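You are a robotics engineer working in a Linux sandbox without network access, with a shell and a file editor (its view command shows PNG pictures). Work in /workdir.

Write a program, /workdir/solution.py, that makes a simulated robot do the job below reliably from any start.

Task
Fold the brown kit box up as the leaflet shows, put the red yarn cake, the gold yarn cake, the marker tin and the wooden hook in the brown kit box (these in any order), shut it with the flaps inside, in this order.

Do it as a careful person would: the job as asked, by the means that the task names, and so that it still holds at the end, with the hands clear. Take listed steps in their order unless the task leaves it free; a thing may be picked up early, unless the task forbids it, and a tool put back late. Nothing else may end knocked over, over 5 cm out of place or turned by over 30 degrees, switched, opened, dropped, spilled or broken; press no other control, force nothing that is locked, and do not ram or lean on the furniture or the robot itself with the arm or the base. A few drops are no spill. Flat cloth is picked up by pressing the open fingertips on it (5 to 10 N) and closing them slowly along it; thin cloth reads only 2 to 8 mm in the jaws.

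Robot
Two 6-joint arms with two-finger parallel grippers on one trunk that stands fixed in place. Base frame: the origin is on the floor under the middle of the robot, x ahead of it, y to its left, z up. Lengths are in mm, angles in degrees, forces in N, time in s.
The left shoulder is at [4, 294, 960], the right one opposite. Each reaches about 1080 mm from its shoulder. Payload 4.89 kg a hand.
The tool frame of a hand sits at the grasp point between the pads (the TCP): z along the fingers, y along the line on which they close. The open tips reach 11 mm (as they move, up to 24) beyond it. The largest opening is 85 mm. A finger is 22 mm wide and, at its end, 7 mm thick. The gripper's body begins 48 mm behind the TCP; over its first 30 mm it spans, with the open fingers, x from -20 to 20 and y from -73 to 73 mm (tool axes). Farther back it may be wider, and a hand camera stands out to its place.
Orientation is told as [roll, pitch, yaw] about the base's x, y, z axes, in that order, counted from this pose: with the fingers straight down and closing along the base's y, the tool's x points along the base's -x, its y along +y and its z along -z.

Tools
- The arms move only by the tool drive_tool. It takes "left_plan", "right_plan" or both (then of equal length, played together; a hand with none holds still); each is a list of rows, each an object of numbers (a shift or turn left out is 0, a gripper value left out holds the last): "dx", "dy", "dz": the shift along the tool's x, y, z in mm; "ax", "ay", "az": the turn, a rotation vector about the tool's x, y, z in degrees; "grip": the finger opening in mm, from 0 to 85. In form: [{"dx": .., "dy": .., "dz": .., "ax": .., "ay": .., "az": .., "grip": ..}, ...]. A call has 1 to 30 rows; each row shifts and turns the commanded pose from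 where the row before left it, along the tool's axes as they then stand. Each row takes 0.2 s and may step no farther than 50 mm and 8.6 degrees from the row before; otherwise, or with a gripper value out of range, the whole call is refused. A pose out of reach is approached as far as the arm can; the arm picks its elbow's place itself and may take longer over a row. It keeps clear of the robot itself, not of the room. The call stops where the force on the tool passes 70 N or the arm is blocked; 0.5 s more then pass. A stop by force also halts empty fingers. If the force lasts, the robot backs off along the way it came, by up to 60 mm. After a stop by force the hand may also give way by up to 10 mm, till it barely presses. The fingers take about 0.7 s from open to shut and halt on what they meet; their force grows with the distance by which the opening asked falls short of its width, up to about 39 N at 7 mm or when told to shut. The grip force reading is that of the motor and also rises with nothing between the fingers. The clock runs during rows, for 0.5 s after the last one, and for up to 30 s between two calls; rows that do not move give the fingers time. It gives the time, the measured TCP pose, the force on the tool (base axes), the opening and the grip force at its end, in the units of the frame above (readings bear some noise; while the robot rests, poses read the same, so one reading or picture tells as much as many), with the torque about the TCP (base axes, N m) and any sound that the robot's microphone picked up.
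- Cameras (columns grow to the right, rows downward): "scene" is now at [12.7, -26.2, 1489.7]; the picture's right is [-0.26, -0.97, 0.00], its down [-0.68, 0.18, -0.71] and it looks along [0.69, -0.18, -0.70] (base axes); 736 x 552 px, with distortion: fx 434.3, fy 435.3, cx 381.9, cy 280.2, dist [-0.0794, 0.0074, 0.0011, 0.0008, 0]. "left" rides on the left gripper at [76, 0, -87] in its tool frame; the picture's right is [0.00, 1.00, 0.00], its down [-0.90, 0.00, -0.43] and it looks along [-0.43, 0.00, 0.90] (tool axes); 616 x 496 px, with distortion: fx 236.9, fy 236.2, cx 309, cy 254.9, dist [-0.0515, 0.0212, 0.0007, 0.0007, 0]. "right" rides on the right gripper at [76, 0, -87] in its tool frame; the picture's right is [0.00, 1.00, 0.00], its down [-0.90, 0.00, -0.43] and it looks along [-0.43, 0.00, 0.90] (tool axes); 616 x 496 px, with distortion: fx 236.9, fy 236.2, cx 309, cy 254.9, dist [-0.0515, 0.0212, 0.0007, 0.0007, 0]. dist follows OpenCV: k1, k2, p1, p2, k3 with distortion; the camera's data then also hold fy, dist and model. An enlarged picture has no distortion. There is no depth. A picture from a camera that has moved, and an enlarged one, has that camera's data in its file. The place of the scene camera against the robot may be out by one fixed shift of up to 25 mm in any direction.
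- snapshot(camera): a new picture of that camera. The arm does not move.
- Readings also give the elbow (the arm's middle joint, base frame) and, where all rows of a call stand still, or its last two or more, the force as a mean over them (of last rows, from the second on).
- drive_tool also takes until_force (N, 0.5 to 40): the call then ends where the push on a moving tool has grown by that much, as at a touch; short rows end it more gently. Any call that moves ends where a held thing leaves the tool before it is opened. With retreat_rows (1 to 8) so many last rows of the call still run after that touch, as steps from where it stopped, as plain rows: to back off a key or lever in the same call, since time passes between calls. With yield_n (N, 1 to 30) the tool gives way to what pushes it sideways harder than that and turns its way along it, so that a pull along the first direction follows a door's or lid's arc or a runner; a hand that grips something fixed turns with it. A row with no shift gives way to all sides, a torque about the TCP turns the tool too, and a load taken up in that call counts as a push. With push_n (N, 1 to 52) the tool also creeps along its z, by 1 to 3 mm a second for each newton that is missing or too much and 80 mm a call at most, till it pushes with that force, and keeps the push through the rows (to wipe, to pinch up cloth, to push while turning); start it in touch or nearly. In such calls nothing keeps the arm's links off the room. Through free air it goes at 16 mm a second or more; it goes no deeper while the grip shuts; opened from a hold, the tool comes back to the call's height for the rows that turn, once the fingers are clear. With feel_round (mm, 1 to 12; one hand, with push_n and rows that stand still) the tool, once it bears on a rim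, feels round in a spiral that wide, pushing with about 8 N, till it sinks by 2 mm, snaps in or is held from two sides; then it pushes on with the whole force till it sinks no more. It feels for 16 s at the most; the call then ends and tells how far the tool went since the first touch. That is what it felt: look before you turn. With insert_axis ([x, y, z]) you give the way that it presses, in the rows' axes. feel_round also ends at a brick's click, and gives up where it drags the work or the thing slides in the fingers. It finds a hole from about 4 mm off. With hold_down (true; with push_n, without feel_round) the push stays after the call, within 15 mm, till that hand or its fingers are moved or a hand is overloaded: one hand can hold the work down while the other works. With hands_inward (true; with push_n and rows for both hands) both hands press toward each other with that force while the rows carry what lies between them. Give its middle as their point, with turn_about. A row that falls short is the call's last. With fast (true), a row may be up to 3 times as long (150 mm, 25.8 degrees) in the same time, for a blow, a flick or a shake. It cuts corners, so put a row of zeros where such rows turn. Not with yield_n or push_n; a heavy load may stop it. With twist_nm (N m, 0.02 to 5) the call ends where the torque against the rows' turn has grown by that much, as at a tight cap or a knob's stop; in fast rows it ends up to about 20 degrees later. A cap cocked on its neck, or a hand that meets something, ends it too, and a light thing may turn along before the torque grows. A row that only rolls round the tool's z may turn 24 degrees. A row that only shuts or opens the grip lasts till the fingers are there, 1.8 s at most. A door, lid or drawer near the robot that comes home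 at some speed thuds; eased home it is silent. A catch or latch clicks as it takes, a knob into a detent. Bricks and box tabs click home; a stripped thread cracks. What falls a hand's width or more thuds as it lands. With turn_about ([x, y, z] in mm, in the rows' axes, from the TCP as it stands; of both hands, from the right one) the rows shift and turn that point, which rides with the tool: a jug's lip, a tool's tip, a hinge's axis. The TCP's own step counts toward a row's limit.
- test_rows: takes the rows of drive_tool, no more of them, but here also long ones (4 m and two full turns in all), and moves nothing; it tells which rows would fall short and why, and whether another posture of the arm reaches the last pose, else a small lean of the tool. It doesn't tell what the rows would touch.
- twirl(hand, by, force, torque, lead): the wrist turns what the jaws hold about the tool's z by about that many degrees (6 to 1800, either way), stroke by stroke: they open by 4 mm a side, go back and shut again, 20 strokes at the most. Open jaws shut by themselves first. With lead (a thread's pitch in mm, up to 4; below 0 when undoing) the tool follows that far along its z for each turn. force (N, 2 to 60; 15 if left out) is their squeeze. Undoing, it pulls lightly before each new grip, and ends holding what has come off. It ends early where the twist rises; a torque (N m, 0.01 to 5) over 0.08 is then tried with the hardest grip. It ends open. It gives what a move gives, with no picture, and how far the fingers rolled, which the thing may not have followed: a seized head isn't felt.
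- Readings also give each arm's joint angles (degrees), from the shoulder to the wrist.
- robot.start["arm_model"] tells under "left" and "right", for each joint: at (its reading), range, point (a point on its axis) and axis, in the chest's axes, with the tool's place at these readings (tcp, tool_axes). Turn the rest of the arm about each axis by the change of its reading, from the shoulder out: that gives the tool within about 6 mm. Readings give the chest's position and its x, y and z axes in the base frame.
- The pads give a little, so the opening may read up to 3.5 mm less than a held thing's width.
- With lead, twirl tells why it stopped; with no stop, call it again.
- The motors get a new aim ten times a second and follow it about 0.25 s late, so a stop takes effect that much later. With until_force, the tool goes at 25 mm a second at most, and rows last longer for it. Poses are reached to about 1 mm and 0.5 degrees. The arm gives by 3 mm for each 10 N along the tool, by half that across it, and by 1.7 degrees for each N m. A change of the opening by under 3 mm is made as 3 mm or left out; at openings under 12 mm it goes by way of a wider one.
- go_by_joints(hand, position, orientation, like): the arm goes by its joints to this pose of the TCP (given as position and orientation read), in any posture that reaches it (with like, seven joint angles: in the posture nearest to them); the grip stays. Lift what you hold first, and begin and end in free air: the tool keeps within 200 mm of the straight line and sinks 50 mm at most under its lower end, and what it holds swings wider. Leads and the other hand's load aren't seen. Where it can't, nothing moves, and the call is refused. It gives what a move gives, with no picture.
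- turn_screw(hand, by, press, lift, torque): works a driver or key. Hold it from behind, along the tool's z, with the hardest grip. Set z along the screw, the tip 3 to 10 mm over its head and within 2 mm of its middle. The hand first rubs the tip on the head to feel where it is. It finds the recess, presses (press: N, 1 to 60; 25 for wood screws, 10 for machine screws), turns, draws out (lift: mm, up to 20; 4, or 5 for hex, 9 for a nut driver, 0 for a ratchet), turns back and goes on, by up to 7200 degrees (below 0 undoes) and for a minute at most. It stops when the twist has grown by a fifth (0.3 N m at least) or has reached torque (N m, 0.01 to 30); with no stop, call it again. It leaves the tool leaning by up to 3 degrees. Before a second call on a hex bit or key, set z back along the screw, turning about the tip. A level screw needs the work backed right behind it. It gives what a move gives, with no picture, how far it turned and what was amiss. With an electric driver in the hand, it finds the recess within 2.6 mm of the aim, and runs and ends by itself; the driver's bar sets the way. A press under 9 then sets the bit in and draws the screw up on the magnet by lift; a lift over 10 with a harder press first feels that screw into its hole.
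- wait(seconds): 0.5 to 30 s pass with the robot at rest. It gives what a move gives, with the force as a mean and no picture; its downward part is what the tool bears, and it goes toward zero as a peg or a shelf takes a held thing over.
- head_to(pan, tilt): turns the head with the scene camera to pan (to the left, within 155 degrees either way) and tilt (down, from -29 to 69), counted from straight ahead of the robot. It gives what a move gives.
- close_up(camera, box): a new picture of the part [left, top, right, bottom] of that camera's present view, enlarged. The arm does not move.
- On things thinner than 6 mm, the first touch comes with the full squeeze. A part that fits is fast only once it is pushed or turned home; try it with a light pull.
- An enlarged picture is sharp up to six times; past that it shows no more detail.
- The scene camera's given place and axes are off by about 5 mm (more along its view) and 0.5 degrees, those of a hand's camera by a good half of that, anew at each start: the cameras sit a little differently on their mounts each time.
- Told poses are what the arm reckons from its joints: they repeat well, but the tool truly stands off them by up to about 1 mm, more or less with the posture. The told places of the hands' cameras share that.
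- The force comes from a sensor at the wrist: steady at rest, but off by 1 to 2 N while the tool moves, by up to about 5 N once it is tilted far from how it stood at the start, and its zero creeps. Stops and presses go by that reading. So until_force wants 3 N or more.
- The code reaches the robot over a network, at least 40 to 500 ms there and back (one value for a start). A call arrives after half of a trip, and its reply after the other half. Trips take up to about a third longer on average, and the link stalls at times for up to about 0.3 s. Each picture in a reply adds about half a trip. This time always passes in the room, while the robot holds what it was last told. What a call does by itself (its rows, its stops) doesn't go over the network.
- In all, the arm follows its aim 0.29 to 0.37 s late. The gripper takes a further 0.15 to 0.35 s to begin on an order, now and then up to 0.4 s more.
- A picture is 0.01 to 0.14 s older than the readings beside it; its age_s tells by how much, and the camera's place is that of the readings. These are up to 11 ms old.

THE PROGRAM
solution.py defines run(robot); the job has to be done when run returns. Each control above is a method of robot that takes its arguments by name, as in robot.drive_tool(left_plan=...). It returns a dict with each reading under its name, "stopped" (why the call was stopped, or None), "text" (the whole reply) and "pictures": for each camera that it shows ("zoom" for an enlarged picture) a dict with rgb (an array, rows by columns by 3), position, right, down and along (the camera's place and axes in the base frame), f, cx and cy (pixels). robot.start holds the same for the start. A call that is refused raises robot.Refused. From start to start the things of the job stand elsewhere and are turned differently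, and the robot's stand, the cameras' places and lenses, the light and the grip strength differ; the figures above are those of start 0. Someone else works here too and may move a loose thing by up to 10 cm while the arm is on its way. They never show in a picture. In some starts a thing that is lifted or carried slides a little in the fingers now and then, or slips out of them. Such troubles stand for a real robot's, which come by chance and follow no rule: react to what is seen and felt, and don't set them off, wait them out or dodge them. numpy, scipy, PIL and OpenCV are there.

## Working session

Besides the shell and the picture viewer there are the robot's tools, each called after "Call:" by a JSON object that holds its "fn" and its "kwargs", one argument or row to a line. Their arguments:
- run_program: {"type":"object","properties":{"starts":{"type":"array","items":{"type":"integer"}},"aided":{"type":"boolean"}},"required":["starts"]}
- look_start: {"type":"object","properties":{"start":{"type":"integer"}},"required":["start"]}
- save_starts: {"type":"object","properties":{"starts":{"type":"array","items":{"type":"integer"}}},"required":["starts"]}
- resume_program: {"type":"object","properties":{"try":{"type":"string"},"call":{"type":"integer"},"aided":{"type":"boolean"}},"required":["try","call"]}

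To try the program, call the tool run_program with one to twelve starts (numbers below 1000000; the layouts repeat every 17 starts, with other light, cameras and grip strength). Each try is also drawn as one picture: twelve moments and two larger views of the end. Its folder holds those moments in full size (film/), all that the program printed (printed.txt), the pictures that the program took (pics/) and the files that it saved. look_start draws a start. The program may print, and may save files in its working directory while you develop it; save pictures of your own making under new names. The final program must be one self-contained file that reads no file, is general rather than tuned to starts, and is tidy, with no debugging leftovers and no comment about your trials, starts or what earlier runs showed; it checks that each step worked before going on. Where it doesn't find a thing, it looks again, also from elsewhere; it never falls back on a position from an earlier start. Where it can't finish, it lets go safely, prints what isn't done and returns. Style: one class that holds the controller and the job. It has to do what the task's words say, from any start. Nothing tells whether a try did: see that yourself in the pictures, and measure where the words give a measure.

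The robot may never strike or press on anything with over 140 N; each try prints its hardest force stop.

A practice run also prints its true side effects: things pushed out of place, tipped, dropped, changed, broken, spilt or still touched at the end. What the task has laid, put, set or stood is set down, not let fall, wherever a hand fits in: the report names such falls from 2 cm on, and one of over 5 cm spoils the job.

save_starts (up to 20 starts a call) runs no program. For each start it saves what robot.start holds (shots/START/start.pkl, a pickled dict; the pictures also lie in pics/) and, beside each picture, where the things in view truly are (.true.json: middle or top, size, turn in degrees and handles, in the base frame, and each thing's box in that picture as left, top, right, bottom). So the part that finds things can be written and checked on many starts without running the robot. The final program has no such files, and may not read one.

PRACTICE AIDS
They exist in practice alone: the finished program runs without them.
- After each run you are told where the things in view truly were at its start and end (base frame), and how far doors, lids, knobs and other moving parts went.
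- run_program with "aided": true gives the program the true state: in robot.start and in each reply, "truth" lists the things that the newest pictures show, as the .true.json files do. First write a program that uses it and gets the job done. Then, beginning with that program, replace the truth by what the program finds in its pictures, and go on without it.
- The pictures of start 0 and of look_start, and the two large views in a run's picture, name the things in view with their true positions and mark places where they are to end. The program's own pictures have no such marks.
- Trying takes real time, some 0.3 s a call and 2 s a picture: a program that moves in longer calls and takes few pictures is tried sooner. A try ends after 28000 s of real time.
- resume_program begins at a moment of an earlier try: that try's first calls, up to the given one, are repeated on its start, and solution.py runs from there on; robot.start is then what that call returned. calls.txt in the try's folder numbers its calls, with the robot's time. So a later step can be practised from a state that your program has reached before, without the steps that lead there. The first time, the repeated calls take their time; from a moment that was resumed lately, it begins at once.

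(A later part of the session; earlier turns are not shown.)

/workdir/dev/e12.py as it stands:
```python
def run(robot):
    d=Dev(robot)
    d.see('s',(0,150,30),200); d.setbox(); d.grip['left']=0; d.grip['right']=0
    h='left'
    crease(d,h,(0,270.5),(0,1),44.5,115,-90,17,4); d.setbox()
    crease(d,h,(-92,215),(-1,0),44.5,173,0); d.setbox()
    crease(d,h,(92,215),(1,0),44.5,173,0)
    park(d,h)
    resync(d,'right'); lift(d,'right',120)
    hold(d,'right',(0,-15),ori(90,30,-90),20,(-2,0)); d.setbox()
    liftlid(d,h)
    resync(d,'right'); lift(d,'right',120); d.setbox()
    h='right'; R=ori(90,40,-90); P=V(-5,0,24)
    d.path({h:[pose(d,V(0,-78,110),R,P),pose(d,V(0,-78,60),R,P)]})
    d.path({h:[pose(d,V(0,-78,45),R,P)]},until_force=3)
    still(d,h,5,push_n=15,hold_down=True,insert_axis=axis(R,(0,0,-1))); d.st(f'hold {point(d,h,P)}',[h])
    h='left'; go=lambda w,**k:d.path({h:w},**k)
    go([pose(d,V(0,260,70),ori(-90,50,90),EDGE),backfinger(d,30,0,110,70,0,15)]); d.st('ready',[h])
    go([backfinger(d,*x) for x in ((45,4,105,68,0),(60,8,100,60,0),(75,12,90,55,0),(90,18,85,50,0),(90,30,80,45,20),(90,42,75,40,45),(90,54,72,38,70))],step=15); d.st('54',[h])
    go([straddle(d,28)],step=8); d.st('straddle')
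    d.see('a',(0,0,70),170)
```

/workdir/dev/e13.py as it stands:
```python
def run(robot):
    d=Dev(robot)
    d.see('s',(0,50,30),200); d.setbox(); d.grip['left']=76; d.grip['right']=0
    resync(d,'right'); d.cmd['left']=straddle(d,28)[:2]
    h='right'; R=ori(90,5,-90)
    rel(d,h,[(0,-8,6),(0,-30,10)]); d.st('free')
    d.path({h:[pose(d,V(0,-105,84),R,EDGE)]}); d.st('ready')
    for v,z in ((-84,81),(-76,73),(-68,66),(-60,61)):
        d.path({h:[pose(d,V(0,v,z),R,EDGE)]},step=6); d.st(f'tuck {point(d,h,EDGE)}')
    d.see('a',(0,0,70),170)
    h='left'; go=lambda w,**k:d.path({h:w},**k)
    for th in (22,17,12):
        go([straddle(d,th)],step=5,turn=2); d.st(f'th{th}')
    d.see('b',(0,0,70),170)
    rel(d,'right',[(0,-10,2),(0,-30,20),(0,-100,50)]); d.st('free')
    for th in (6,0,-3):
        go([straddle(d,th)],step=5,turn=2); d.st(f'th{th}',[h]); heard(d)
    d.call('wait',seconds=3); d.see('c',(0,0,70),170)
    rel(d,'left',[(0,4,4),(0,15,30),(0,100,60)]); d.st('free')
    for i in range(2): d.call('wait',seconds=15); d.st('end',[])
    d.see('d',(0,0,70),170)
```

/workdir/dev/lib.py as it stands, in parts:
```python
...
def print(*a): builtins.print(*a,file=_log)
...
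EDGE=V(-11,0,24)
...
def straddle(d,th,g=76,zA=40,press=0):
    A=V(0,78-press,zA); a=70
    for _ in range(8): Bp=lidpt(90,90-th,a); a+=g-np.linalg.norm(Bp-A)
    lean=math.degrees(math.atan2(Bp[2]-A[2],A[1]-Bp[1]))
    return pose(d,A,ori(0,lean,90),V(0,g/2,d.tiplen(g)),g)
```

View /workdir/pics/sheet.png

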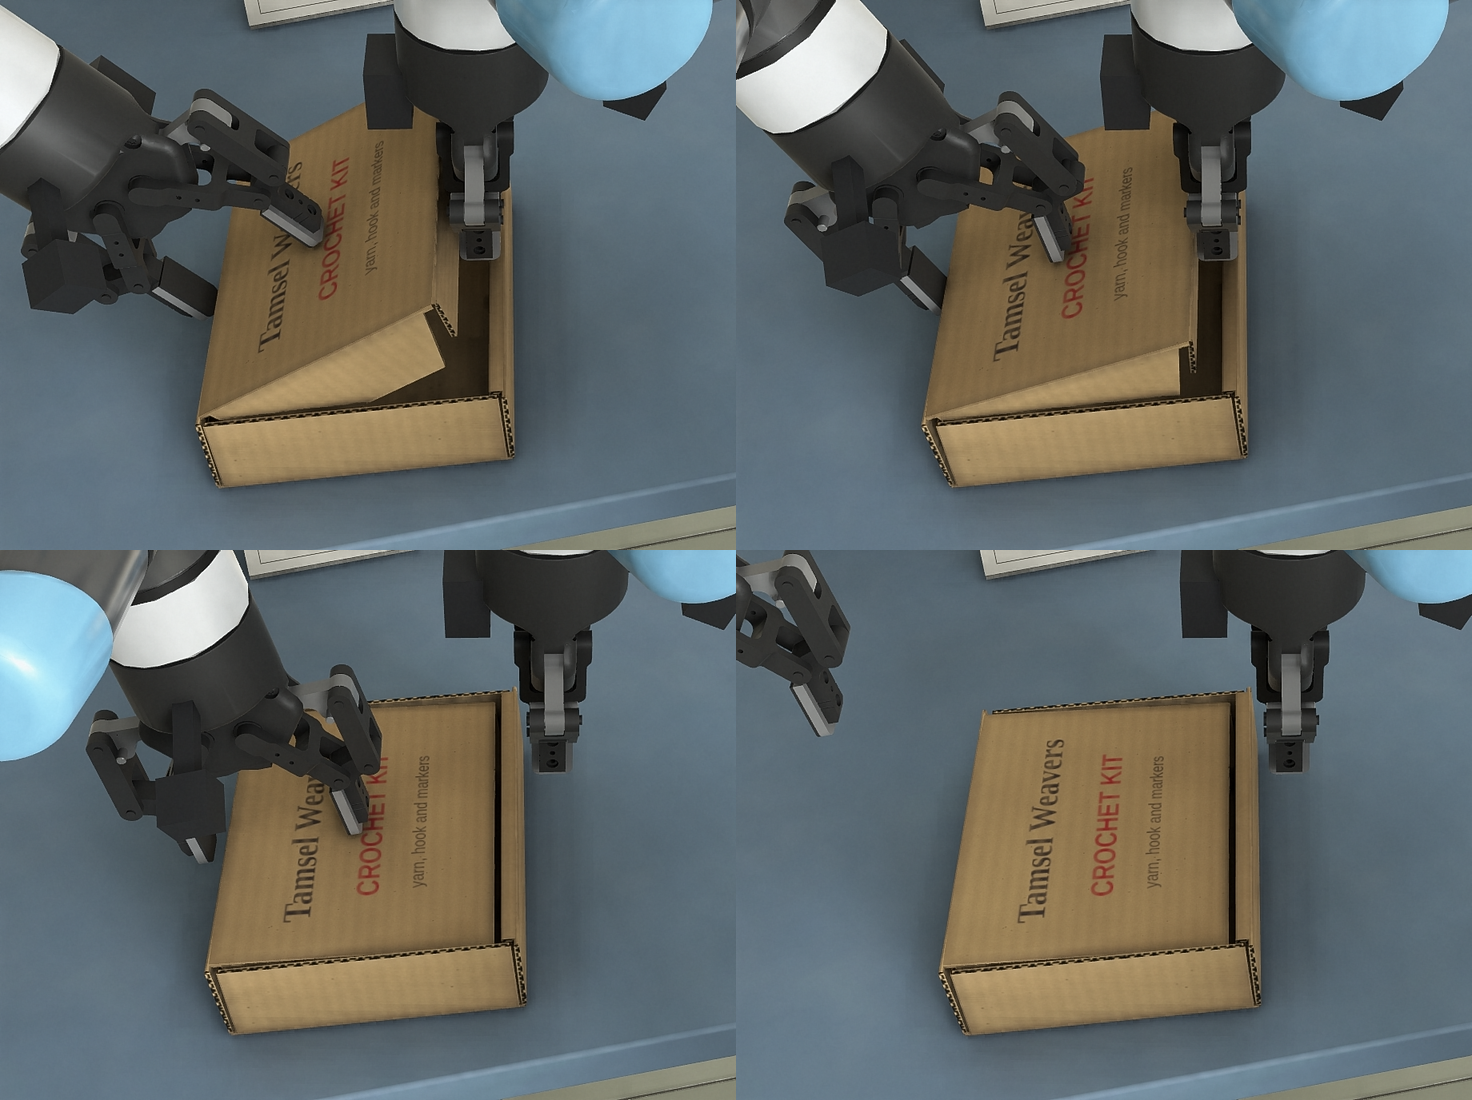

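```bash
cd /workdir
python3 - <<'EOF'
import pickle,json,glob,numpy as np
s=pickle.load(open('shots/0/start.pkl','rb'))
print([k for k in s]); print(json.dumps(s['arm_model']['right']))
for n in range(17):
    T={}
    for f in glob.glob(f'shots/{n}/pics/*.true.json'):
        j=json.load(open(f)); L=j if isinstance(j,list) else j.get('things',j)
        for t in L: T[(t['name'],tuple(t.get('centre',t.get('top'))))]=t
    o=[]
    for (k,c),t in T.items():
        if k in('brown kit box','yarn cake','marker tin','wooden hook'): o.append(f"{k.split()[-1]}{list(map(int,c))}{[int(x) for x in t['size']] if n<2 or 'box' in k else ''}{t['yaw']:.0f}")
    print(n,' '.join(sorted(o)).replace(', ',','))
EOF
```

```text
['stopped', 'text', 't', 'left_position', 'left_orientation', 'left_contact_force', 'left_torque', 'left_grip_width', 'left_gripper_force', 'left_joint angles', 'left_elbow', 'right_position', 'right_orientation', 'right_contact_force', 'right_torque', 'right_grip_width', 'right_gripper_force', 'right_joint angles', 'right_elbow', 'chest position', 'chest axes', 'head pan, tilt', 'pictures', 'arm_model']
{"at": [-20.99, -13.29, 0.0, 121.4, 108.03, 89.94, -21.03], "range": [[-170.0, 170.0], [-95.0, 112.0], [0.0, 0.0], [2.0, 164.0], [-66.0, 273.0], [-170.0, 170.0], [-175.0, 175.0]], "point": [[60.0, -420.0, 0.0], [109.4, -291.2, 0.0], [109.4, -291.2, 0.0], [-28.7, -378.5, 413.6], [319.1, -511.9, 291.8], [364.6, -393.4, 291.8], [457.9, -429.0, 191.6]], "axis": [[0.0, 0.0, 1.0], [0.3583, 0.9336, 0.0], [0.0, 0.0, 0.0], [0.3583, 0.9336, 0.0], [-0.3583, -0.9336, 0.0], [-0.9336, 0.3583, 0.0014], [-0.001, 0.0015, -1.0]], "slides": [false, false, false, false, false, false, false], "tcp": [457.7, -428.8, 49.6], "tool_axes": [[-1.0, -0.0007, 0.001], [-0.0007, 1.0, 0.0015], [-0.001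, 0.0015, -1.0]]}
0 box[763,13,741][193,153,3]-21 cake[643,-374,756][47,47,32]25 cake[705,-465,756][47,47,32]-159 hook[761,-231,748][137,16,17]21 tin[850,-469,749][42,42,19]-123
1 box[781,-4,741][193,153,3]28 cake[667,-223,756][47,47,32]-73 cake[881,-308,756][47,47,32]94 hook[714,-360,748][137,16,17]170 tin[761,-300,749][42,42,19]-92
2 box[779,-62,741][193,153,3]16 cake[820,-305,756]38 cake[998,-277,756]168 hook[708,-481,748]-87 tin[687,-291,749]-176
3 box[831,-56,741][193,153,3]22 cake[694,-236,756]94 cake[868,-400,756]-169 hook[786,-367,748]80 tin[892,-308,749]63
4 box[758,-175,741][193,153,3]21 cake[656,-395,756]104 cake[715,-472,756]114 hook[807,-528,748]-95 tin[617,-505,749]123
5 box[712,-63,741][193,153,3]-29 cake[637,-393,756]40 cake[938,-336,756]137 hook[754,-342,748]-19 tin[921,-228,749]-149
6 box[768,-53,741][193,153,3]-4 cake[612,-308,756]-72 cake[903,-375,756]109 hook[745,-465,748]100 tin[777,-304,749]-22
7 box[756,-64,741][193,153,3]-24 cake[777,-493,756]155 cake[807,-337,756]25 hook[903,-430,748]-71 tin[674,-322,749]159
8 box[787,-94,741][193,153,3]-2 cake[690,-488,756]-102 cake[699,-349,756]90 hook[805,-506,748]-83 tin[886,-425,749]-83
9 box[692,-36,741][193,153,3]-10 cake[713,-415,756]-119 cake[812,-242,756]148 hook[847,-337,748]157 tin[637,-366,749]102
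10 box[673,12,741][193,153,3]-8 cake[804,-201,756]-22 cake[874,-339,756]108 hook[724,-377,748]-65 tin[633,-292,749]-176
11 box[776,46,741][193,153,3]7 cake[719,-202,756]-92 cake[793,-227,756]-127 hook[711,-445,748]95 tin[876,-491,749]177
12 box[756,13,741][193,153,3]-10 cake[670,-338,756]162 cake[779,-251,756]60 hook[894,-479,748]-16 tin[662,-424,749]80
13 box[708,-168,741][193,153,3]33 cake[784,-448,756]-37 cake[792,-590,756]-5 hook[845,-463,748]87 tin[618,-437,749]-84
14 box[717,-133,741][193,153,3]0 cake[791,-392,756]-81 cake[915,-256,756]-2 hook[654,-506,748]-166 tin[693,-400,749]138
15 box[705,-35,741][193,153,3]-17 cake[649,-360,756]-12 cake[752,-289,756]-77 hook[722,-495,748]-149 tin[1004,-301,749]157
16 box[740,-11,741][193,153,3]17 cake[693,-281,756]-42 cake[715,-404,756]-79 hook[701,-500,748]-27 tin[821,-371,749]65
```

View /workdir/pics/blank.png

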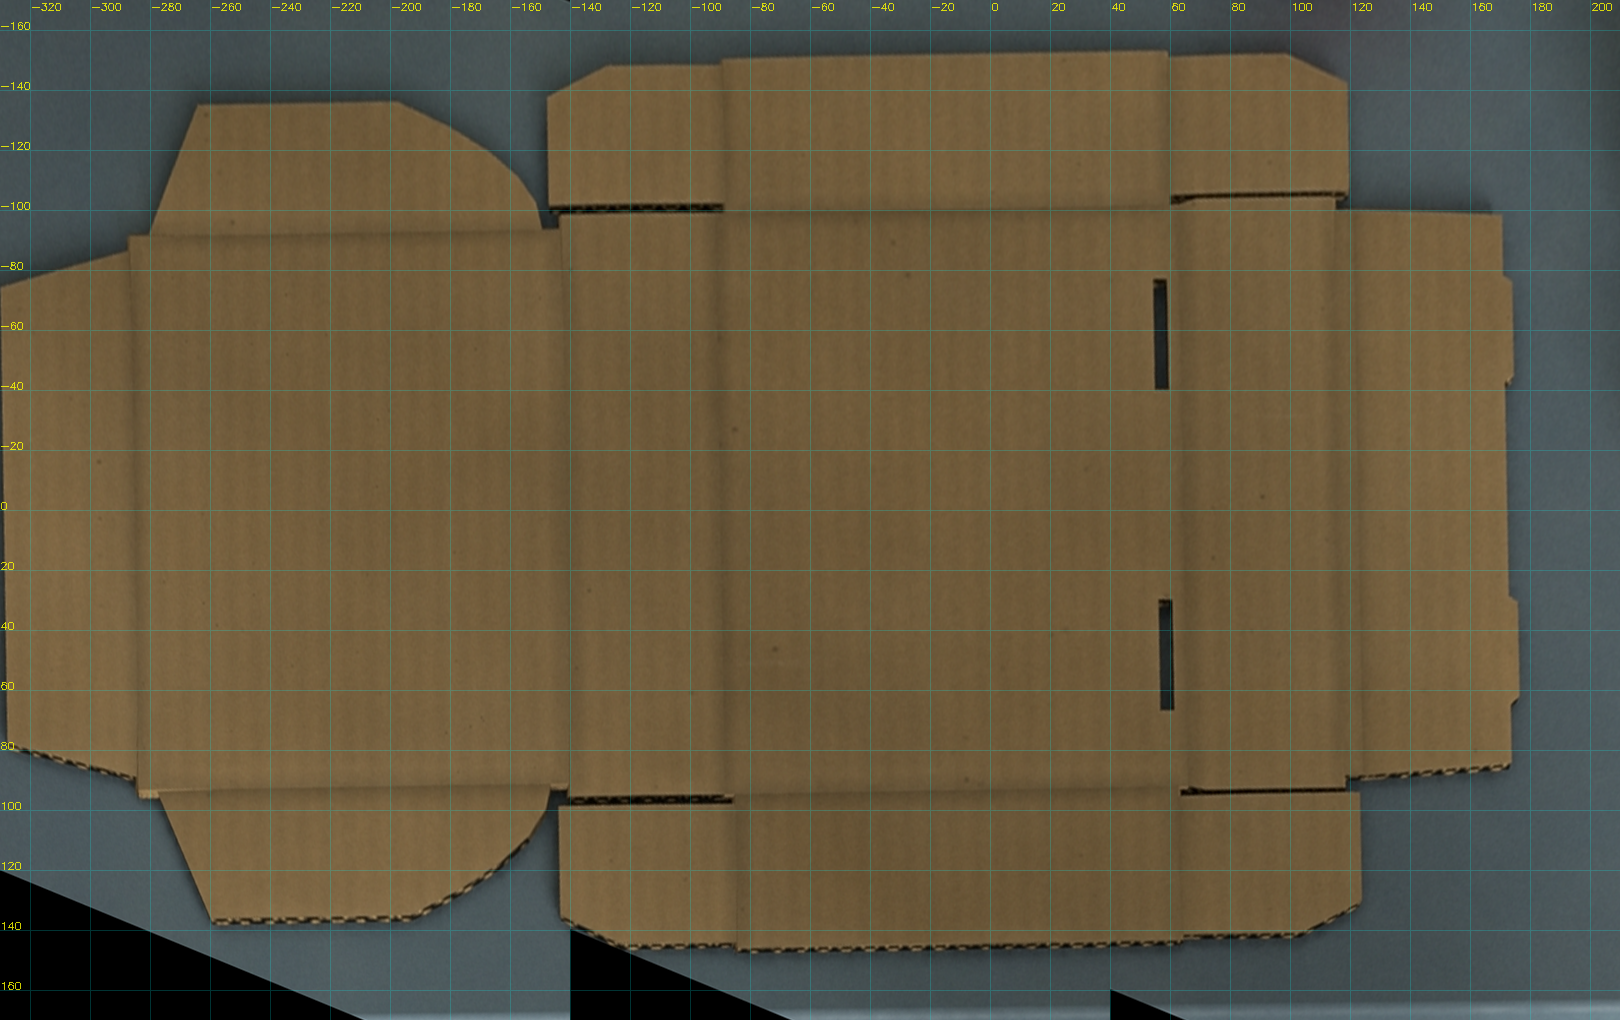

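```bash
cd /workdir && cat dev/top.py | head -40; ls runs/002_start1 runs/002_start1/pics runs/003_start6/pics | head -60; cat shots/0/pics/*left.json; python3 -c "
import pickle
s=pickle.load(open('shots/0/start.pkl','rb'))
for k,p in s['pictures'].items(): print(k,{a:b for a,b in p.items() if a!='rgb'})
"
```

```text
import pickle,json,numpy as np,cv2
def warp(pic,xr,yr,s,z=740):
    xs=np.arange(xr[1],xr[0],-1/s); ys=np.arange(yr[1],yr[0],-1/s)
    P=np.stack(np.broadcast_arrays(xs[:,None],ys[None,:],z),-1)-pic['position']
    zz=P@pic['along']; a=(P@pic['right'])/zz; b=(P@pic['down'])/zz
    k1,k2,p1,p2,_=pic['dist']; r2=a*a+b*b; k=1+k1*r2+k2*r2*r2
    u=pic['cx']+pic['f']*(a*k+2*p1*a*b+p2*(r2+2*a*a)); v=pic['cy']+pic['fy']*(b*k+p1*(r2+2*b*b)+2*p2*a*b)
    return cv2.remap(pic['rgb'],u.astype('f4'),v.astype('f4'),cv2.INTER_LINEAR)
L=[]; s=.45
for n in range(17):
    d=pickle.load(open(f'shots/{n}/start.pkl','rb'))
    im=warp(d['pictures']['scene'],(450,1200),(-700,500),s)
    im=np.clip(im*(120/im.mean()),0,255).astype('u1'); ov=im.copy()
    for x in range(500,1200,100): cv2.line(ov,(0,int((1200-x)*s)),(999,int((1200-x)*s)),(255,255,0)); cv2.putText(im,str(x),(0,int((1200-x)*s)),0,.35,(255,0,0))
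    for y in range(-600,500,200): cv2.line(ov,(int((500-y)*s),0),(int((500-y)*s),999),(255,255,0)); cv2.putText(im,str(y),(int((500-y)*s),335),0,.35,(255,0,0))
    im=cv2.addWeighted(im,.8,ov,.2,0); cv2.putText(im,str(n),(30,25),0,.9,(255,0,0),2); L.append(im)
L+=[L[0]*0]*3
cv2.imwrite('pics/tops.png',np.vstack([np.hstack(L[i:i+4]) for i in range(0,20,4)])[...,::-1])
runs/002_start1:
blank.png
calls.txt
film
film.png
leaf.png
leaf0.png
leaf1.png
leaf2.png
leaf3.png
pics
printed.txt
solution.py

runs/002_start1/pics:
000_left.json
000_left.png
000_right.json
000_right.png
000_scene.json
000_scene.png
001_zoom.json
001_zoom.png
002_zoom.json
002_zoom.png
003_zoom.json
003_zoom.png
004_zoom.json
004_zoom.png
005_zoom.json
005_zoom.png
006_zoom.json
006_zoom.png

runs/003_start6/pics:
000_left.json
000_left.png
000_right.json
000_right.png
000_scene.json
000_scene.png
011_scene.json
011_scene.png
012_zoom.json
012_zoom.png
013_left.json
013_left.png
014_right.json
014_right.png
{"position": [482.0, 52.2, 1143.1], "right": [-0.0006, 1.0, -0.0005], "down": [0.9028, 0.0008, 0.4301], "along": [0.4301, -0.0002, -0.9028], "f": 236.9, "cx": 309.0, "cy": 254.9, "fy": 236.2, "dist": [-0.0515, 0.0212, 0.0007, 0.0007, 0], "model": "radial", "age_s": 0.035}scene {'position': array([  12.7,  -26.2, 1489.7]), 'right': array([-0.2565, -0.9666,  0.    ]), 'down': array([-0.6775,  0.1798, -0.7132]), 'along': array([ 0.6893, -0.1829, -0.701 ]), 'f': 434.3, 'cx': 381.9, 'cy': 280.2, 'fy': 435.3, 'dist': array([-0.0794,  0.0074,  0.0011,  0.0008,  0.    ]), 'model': 'radial', 'age_s': 0.025}
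right {'position': array([ 381.3, -429.8, 1096.8]), 'right': array([-0.0012,  1.    ,  0.0013]), 'down': array([9.031e-01, 5.000e-04, 4.294e-01]), 'along': array([ 0.4294,  0.0017, -0.9031]), 'f': 236.9, 'cx': 309.0, 'cy': 254.9, 'fy': 236.2, 'dist': array([-0.0515,  0.0212,  0.0007,  0.0007,  0.    ]), 'model': 'radial', 'age_s': 0.041}
left {'position': array([ 482. ,   52.2, 1143.1]), 'right': array([-6.e-04,  1.e+00, -5.e-04]), 'down': array([9.028e-01, 8.000e-04, 4.301e-01]), 'along': array([ 4.301e-01, -2.000e-04, -9.028e-01]), 'f': 236.9, 'cx': 309.0, 'cy': 254.9, 'fy': 236.2, 'dist': array([-0.0515,  0.0212,  0.0007,  0.0007,  0.    ]), 'model': 'radial', 'age_s': 0.035}
```

```bash
cd /workdir && for r in 025 026 027 028 029; do echo "== $r"; sed -n '/^def run/,$p' runs/${r}_start6/solution.py; done; for r in 027 028 029; do echo == $r; sed 's/stopped in row/row/; s/the force on the tool changed by as much as was asked.*/touch/; s/  */ /g; s/\[ /[/g' runs/${r}_start6/log.txt | sed "s/box\[-*0\. -*0\. -*0\.\] //" | cut -c1-170 | tail -32; done
```

```text
== 025
def run(robot):
    d=Dev(robot)
    d.see('s',(0,-30,30),170); d.setbox()
    h='right'; lift(d,h,100)
    pushside(d,h,1,(146,146),3); pushside(d,h,-1,(146,146),3)
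    ear(d,h,-1,-1,130,ori(0)); ear(d,h,1,-1,130,ori(0))
    pushside(d,h,1,(95,)); pushside(d,h,-1,(95,))
    d.setbox(); gait(d,h); roll(d,h)
    d.see('b',(0,-30,30),170)
== 026
def run(robot):
    d=Dev(robot)
    d.see('s',(0,-30,30),170); d.setbox()
    h='right'
    ear(d,h,-1,-1,165,ori(0)); ear(d,h,1,-1,165,ori(0))
    pushside(d,h,1,(93,)); pushside(d,h,-1,(93,))
    d.setbox(); gait(d,h); roll(d,h)
    d.see('b',(0,-30,30),170)
== 027
def run(robot):
    d=Dev(robot)
    d.see('s',(0,-50,30),120); d.setbox()
    h='right'; R=ori(0); d.grip[h]=40; resync(d,h)
    for z in (48,42,35,28,22):
        d.go(h,(0,-59,z),R); d.st(f'down{z}',[h])
    d.see('a',(0,-50,30),120)
    for G in (32,24,18,13,9):
        d.go(h,(0,-78.5+G/2,22),R,G); still(d,h,1); d.st(f'pinch{G}',[h]); print(d.r['text'][-300:] if 'click' in d.r['text'] else '',d.r['right_gripper_force'])
    d.see('b',(0,-50,30),120)
== 028
def run(robot):
    d=Dev(robot)
    d.see('s',(0,-50,30),120); d.setbox()
    h='right'; R=ori(0); d.grip[h]=9; resync(d,h)
    d.go(h,(0,-70,22),R,0); heard(d); still(d,h,2); heard(d); d.st('shut',[h]); print(d.r['right_gripper_force'])
    d.go(h,(0,-66,22),R,28); still(d,h,2); d.st('open',[h])
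    d.go(h,(0,-66,9),R); d.st('low',[h])
    for G,v in ((18,-69),(12,-70),(0,-72),(0,-73)):
        d.go(h,(0,v,9),R,G); heard(d); still(d,h,2); heard(d); d.st(f'pinch{G}',[h]); print(d.r['right_gripper_force'])
    print(d.r['text']); print(list(d.r))
    d.go(h,(0,-72,9),R,30); still(d,h,2); d.st('open',[h]); lift(d,h,100); d.st('up',[h])
    park(d,h); d.see('b',(0,-50,30),120)
== 029
def run(robot):
    d=Dev(robot)
    d.see('s',(0,-50,30),120); d.setbox()
    h='right'; R=ori(90); d.grip[h]=30
    d.go(h,(0,-20,110),ori(90),30); d.st('look',[h]); p=d.see('a',(0,-72,10),200,'right')
    d.go(h,(0,-20,110),ori(-90),30); d.st('look',[h]); p=d.see('a2',(0,-72,10),300,'right')
    d.go(h,(0,-73,90),ori(0),0); d.go(h,(0,-73,60),ori(0))
    for N in (5,10,20,30):
        still(d,h,4,push_n=N); heard(d); d.st(f'press{N}',[h])
    lift(d,h,110); d.st('up',[h])
    d.go(h,(0,-20,110),ori(-90),30); d.st('look',[h]); p=d.see('b',(0,-72,10),300,'right')
== 027
[3] down48 t=203 R tip[0.3 -58.9 52.7] F[-0.6 2.5 9.9] g42 ERR4 -6 LS=87 RS=87 LF=104 RF=104 FW=91 WT=70 IW=24
[4] down42 t=204 R tip[0.4 -60.2 43.1] F[0.9 0.8 5.1] g41 -6 LS=90 RS=90 LF=98 RF=98 FW=91 WT=85 IW=24
[5] down35 t=205 R tip[0.5 -59.9 36.4] F[0. -0.1 4.3] g42 -6 LS=91 RS=91 LF=94 RF=94 FW=91 WT=97 IW=22
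[6] down28 t=206 R tip[0.3 -59.9 30.9] F[-0.1 0.7 7.8] g43 -6 LS=91 RS=91 LF=93 RF=93 FW=91 WT=99 IW=29
[7] down22 t=208 R tip[0.4 -60.4 25. ] F[2.2 0.1 6. ] g43 -6 LS=91 RS=91 LF=93 RF=93 FW=91 WT=99 IW=40
[10] pinch32 t=213 R tip[0.2 -63.7 22.3] F[-1.9 1.3 1.7] g32 -6 LS=91 RS=91 LF=92 RF=92 FW=90 WT=98 IW=45
 1.9
[12] pinch24 t=216 R tip[0.2 -66.7 23.2] F[0.9 -0.5 2.3] g26 -6 LS=91 RS=91 LF=91 RF=90 FW=90 WT=97 IW=52
 4.0
[14] pinch18 t=219 R tip[-0.1 -69.6 22.6] F[-2. 0.5 0.8] g21 -6 LS=91 RS=91 LF=90 RF=90 FW=89 WT=97 IW=62
 8.0
[16] pinch13 t=222 R tip[0.1 -70.4 22.8] F[-0.5 5.4 -0.3] g20 -6 LS=91 RS=91 LF=90 RF=90 FW=89 WT=94 IW=67 BW=1
 15.5
[18] pinch9 t=225 R tip[0. -71.3 22.8] F[-0. 7.8 -0.1] g19 box[0.1 -1. -0. ] -6 LS=91 RS=91 LF=90 RF=90 FW=89 WT=90 IW=73 BW=1
 25.5
== 028
12.4
[13] pinch0 t=243 R tip[0.3 -74.2 8.5] F[-1.1 -6.2 1.6] g10 box[-0.1 1. -0. ] -6 LS=88 RS=88 LF=90 RF=90 FW=90 WT=71 IW=110
24.4
[15] pinch0 t=245 R tip[0.2 -74.2 8.4] F[-0.1 -3. 2.1] g10 box[-0.1 1. -0. ] -6 LS=88 RS=88 LF=90 RF=90 FW=90 WT=71 IW=109
25.0
t: 245.0
left_position: [695.1, 106.3, 763.2]
left_orientation: [-40.5, -0.5, -5.0]
left_contact_force: [-0.9, -0.5, 36.2]
left_mean force: [-0.5, -0.74, 35.93]
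left_still pressing with: 35
left_torque: [-0.2, 0.05, 0.08]
left_grip_width: 0.0
left_gripper_force: 21.2
left_joint angles: [2.0, 46.1, 0.0, 94.9, 138.9, 49.5, -4.0]
left_elbow: [366.2, 402.1, 1255.2]
right_position: [681.3, -28.2, 772.2]
right_orientation: [-0.8, -0.1, -5.8]
right_contact_force: [-0.4, -3.0, 2.1]
right_mean force: [-0.42, -2.88, 0.79]
right_torque: [0.13, 0.53, 0.15]
right_grip_width: 9.6
right_gripper_force: 25.0
right_joint angles: [22.0, 47.1, 0.0, 79.8, 126.5, 90.8, 27.8]
right_elbow: [345.8, -297.0, 1248.9]
right joints allow a turn about the tool's z of: [140.0, -200.0]
chest position: [-0.7, -0.0, 960.0]
chest axes: [[1.0, 0.0, 0.0009], [0.0, 1.0, 0.0002], [-0.0009, -0.0002, 1.0]]
head pan, tilt: [-12.4, 39.5]
['stopped', 'text', 't', 'left_position', 'left_orientation', 'left_contact_force', 'left_mean force', 'left_still pressing with', 'left_torque', 'left_grip_width', 'left
[17] open t=248 R tip[-0.3 -72.1 8.2] F[-0.3 0.1 -0.1] g30 box[-0.1 1. -0. ] -6 LS=88 RS=88 LF=90 RF=90 FW=90 WT=76 IW=103
[18] up t=250 R tip[-0.1 -71.1 99.6] F[-0.3 0.7 -0.4] g30 box[-0.1 1. -0. ] -6 LS=89 RS=89 LF=90 RF=90 FW=90 WT=76 IW=102
== 029
[3] look t=254 R tip[-0.1 -19.4 108.7] F[0.3 0.6 0.3] g30 -6 LS=89 RS=89 LF=90 FW=90 WT=77 IW=102 LID=-1
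[6] look t=261 R tip[-0.6 -20.1 108.7] F[-0.4 0.6 0. ] g30 -6 LS=89 RS=89 LF=90 FW=90 WT=77 IW=102 LID=-1
 HEARD 001], [-0.001, -0.0001, 1.0]] | head pan, tilt: [-12.4, 39.5] | heard: click, click
[11] press5 t=268 R tip[0.1 -73.1 54.4] F[0.5 0.5 5.8] g0 -6 LS=89 RS=89 LF=90 RF=90 FW=90 WT=81 IW=98 heard:click, click
[12] press10 t=270 R tip[0.1 -73.1 54.2] F[-0.1 -0.3 9.1] g0 -6 LS=89 RS=89 LF=90 RF=90 FW=90 WT=81 IW=98
[13] press20 t=272 R tip[0.2 -71.9 53.8] F[-3.1 -1.2 20.7] g0 -6 LS=89 RS=89 LF=91 RF=91 FW=90 WT=82 IW=97
[14] press30 t=274 R tip[0.1 -71.8 52.8] F[-4.6 -1.2 30.6] g0 -6 LS=89 RS=89 LF=91 RF=91 FW=90 WT=89 IW=90
[15] up t=275 R tip[-0.2 -72.2 95.2] F[-0.4 0.4 -0.2] g0 -6 LS=89 RS=89 LF=90 RF=90 FW=89 WT=90 IW=90
[16] look t=278 R tip[-0.6 -20.7 109.7] F[-0.1 -0. 0. ] g30 -6 LS=89 RS=89 LF=90 RF=90 FW=89 WT=90 IW=90 BW=1
```

```bash
cd /workdir && cat runs/003_start6/pics/011_scene.json; echo; cat runs/003_start6/pics/012_zoom.json; echo; cat > dev/stats.py <<'EOF'
import pickle,json,glob,numpy as np,cv2
np.set_printoptions(precision=2,suppress=True,linewidth=200)
tiles=[]
for n in range(17):
    s=pickle.load(open(f'shots/{n}/start.pkl','rb')); row=[]
    for cam in ('scene','right'):
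        im=s['pictures'][cam]['rgb']; f=glob.glob(f'shots/{n}/pics/*{cam}.true.json')[0]
        j=json.load(open(f)); L=j if isinstance(j,list) else j['things']
        L=[t for t in L if t['name'] in('yarn cake','marker tin','wooden hook')]; L.sort(key=lambda t:t['name'])
        for t in (L+[None]*4)[:4]:
            if t is None: row.append(np.zeros((110,110,3),'u1')); continue
            b=[v for k,v in t.items() if 'box' in k][0]; c=((b[0]+b[2])/2,(b[1]+b[3])/2); w=int(max(b[2]-b[0],b[3]-b[1])*1.3)
            row.append(cv2.resize(cv2.getRectSubPix(im,(w,w),c),(110,110)))
    tiles.append(np.hstack(row))
tiles.append(tiles[0]*0)
cv2.imwrite('pics/items.png',np.hstack([np.vstack(tiles[:9]),np.vstack(tiles[9:])])[...,::-1])
print(L[0]); print(sorted({t['name'] for t in (j if isinstance(j,list) else j['things'])}))
EOF
python3 dev/stats.py
```

```text
{"position": [18.3, -22.9, 1498.8], "right": [-0.2144, -0.9768, -0.0001], "down": [-0.6213, 0.1364, -0.7716], "along": [0.7537, -0.1654, -0.6361], "f": 399.1, "cx": 381.9, "cy": 280.2, "fy": 400.0, "dist": [-0.0794, 0.0074, 0.0011, 0.0008, 0], "model": "radial", "age_s": 0.024}
{"position": [18.3, -22.9, 1498.8], "right": [-0.2144, -0.9767, -0.0001], "down": [-0.6213, 0.1364, -0.7716], "along": [0.7537, -0.1654, -0.6361], "f": 950.2, "cx": 497.7, "cy": 208.0, "age_s": 0.014}Traceback (most recent call last):
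  File "/workdir/dev/stats.py", line 12, in <module>
    b=[v for k,v in t.items() if 'box' in k][0]; c=((b[0]+b[2])/2,(b[1]+b[3])/2); w=int(max(b[2]-b[0],b[3]-b[1])*1.3)
      ~~~~~~~~~~~~~~~~~~~~~~~~~~~~~~~~~~~~~~^^^
IndexError: list index out of range
```

View /workdir/pics/items.png

```text
The path /workdir/pics/items.png does not exist. Please provide a valid path.
```

```bash
cd /workdir && cat shots/9/pics/*scene.true.json | tr -d ' \n' | cut -c1-2500; sed -i "s/b=\[v for k,v in t.items() if 'box' in k\]\[0\]/b=[v for k,v in t.items() if isinstance(v,list) and len(v)==4][0]/" dev/stats.py; python3 dev/stats.py
```

```text
{"time_s":0.0,"things":[{"name":"brownkitbox","centre":[692.0,-36.0,741.0],"size":[193.0,153.0,3.0],"yaw":-10.0,"tilt":0,"foot_top_z":[740.0,743.0],"box":[272,266,340,331]},{"name":"yarncake","centre":[713.0,-415.0,756.0],"size":[47.0,47.0,32.0],"yaw":-119.0,"tilt":0,"foot_top_z":[740.0,772.0],"box":[437,246,457,266]},{"name":"brownkitboxinside","top":[692.0,-34.0,743.0],"size":[166.0,116.0],"yaw":-10.0},{"name":"yarncake","centre":[812.0,-242.0,756.0],"size":[47.0,47.0,32.0],"yaw":148.0,"tilt":0,"foot_top_z":[740.0,772.0],"box":[366,234,383,253]},{"name":"markertin","centre":[637.0,-366.0,749.0],"size":[42.0,42.0,19.0],"yaw":102.0,"tilt":0,"foot_top_z":[740.0,759.0],"box":[433,273,450,290]},{"name":"woodenhook","centre":[847.0,-337.0,748.0],"size":[137.0,16.0,17.0],"yaw":157.0,"tilt":0,"foot_top_z":[740.0,757.0],"box":[400,216,408,248]},{"name":"crownband","centre":[686.0,-645.0,774.0],"size":[185.0,185.0,68.0],"yaw":-90.0,"tilt":0,"foot_top_z":[740.0,808.0],"box":[493,213,566,274]},{"name":"brownkitboxleftside","centre":[572.0,-15.0,741.0],"moves":"turns","axis":[0.18,0.98,0.0],"pivot":[597.0,-19.0,741.0],"now":0.0,"shut_open":[90.0,0.0],"box":[272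,324,339,349]},{"name":"brownkitboxleftbackear","centre":[590.0,86.0,741.0],"handles":[[604.0,105.0,741.0]],"moves":"turns","axis":[0.98,-0.18,0.0],"pivot":[584.0,58.0,741.0],"now":0.0,"shut_open":[90.0,0.0],"box":[246,331,274,350]},{"name":"brownkitboxleftfrontear","centre":[554.0,-116.0,741.0],"handles":[[560.0,-140.0,741.0]],"moves":"turns","axis":[-0.98,0.18,0.0],"pivot":[558.0,-87.0,741.0],"now":-0.0,"shut_open":[90.0,0.0],"box":[338,323,366,343]},{"name":"brownkitboxinnerwall","centre":[664.0,-193.0,741.0],"handles":[[661.0,-210.0,741.0]],"moves":"turns","axis":[-0.98,0.18,0.0],"pivot":[668.0,-168.0,741.0],"now":-0.0,"shut_open":[90.0,0.0],"box":[359,264,386,321]},{"name":"tallspike","centre":[837.0,-603.0,780.0],"size":[20.0,20.0,64.0],"yaw":-180.0,"tilt":0,"foot_top_z":[748.0,812.0],"box":[485,200,494,220]},{"name":"brownkitboxbackwall","centre":[710.0,65.0,741.0],"moves":"turns","axis":[0.98,-0.18,0.0],"pivot":[705.0,39.0,741.0],"now":-0.0,"shut_open":[90.0,0.0],"box":[250,270,278,333]},{"name":"brownkitboxleftlidwing","centre":[618.0,183.0,741.0],"handles":[[605.0,197.0,741.0]],"moves":"turns","axis":[0.18,0.98,0.0],"pivot":[636.0,176.0,741.0],"now":0.0,"shut_open":[90.0,0.0],"box":[191,330,247,351]},{"name":"brownkitboxwalltop","centre":[669.0,-165.0,741.0],"moves":"turns","axis":[-0.98,0.18,0.0],"piTraceback (most recent call last):
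  File "/workdir/dev/stats.py", line 12, in <module>
    b=[v for k,v in t.items() if isinstance(v,list) and len(v)==4][0]; c=((b[0]+b[2])/2,(b[1]+b[3])/2); w=int(max(b[2]-b[0],b[3]-b[1])*1.3)
      ~~~~~~~~~~~~~~~~~~~~~~~~~~~~~~~~~~~~~~~~~~~~~~~~~~~~~~~~~~~~^^^
IndexError: list index out of range
```

View /workdir/pics/items.png

```text
The path /workdir/pics/items.png does not exist. Please provide a valid path.
```

```bash
cd /workdir && sed -i "s/'wooden hook')\]; L.sort/'wooden hook') and 'box' in t]; L.sort/; s/^print(L\[0\]); //" dev/stats.py; python3 dev/stats.py
```

```text
['brown kit box', 'brown kit box back wall', 'brown kit box inside', 'brown kit box left back ear', 'brown kit box left front ear', 'brown kit box left lid wing', 'brown kit box left side', 'brown kit box lid', 'crown band', 'marker tin', 'tall spike', 'wooden hook', 'yarn cake']
```

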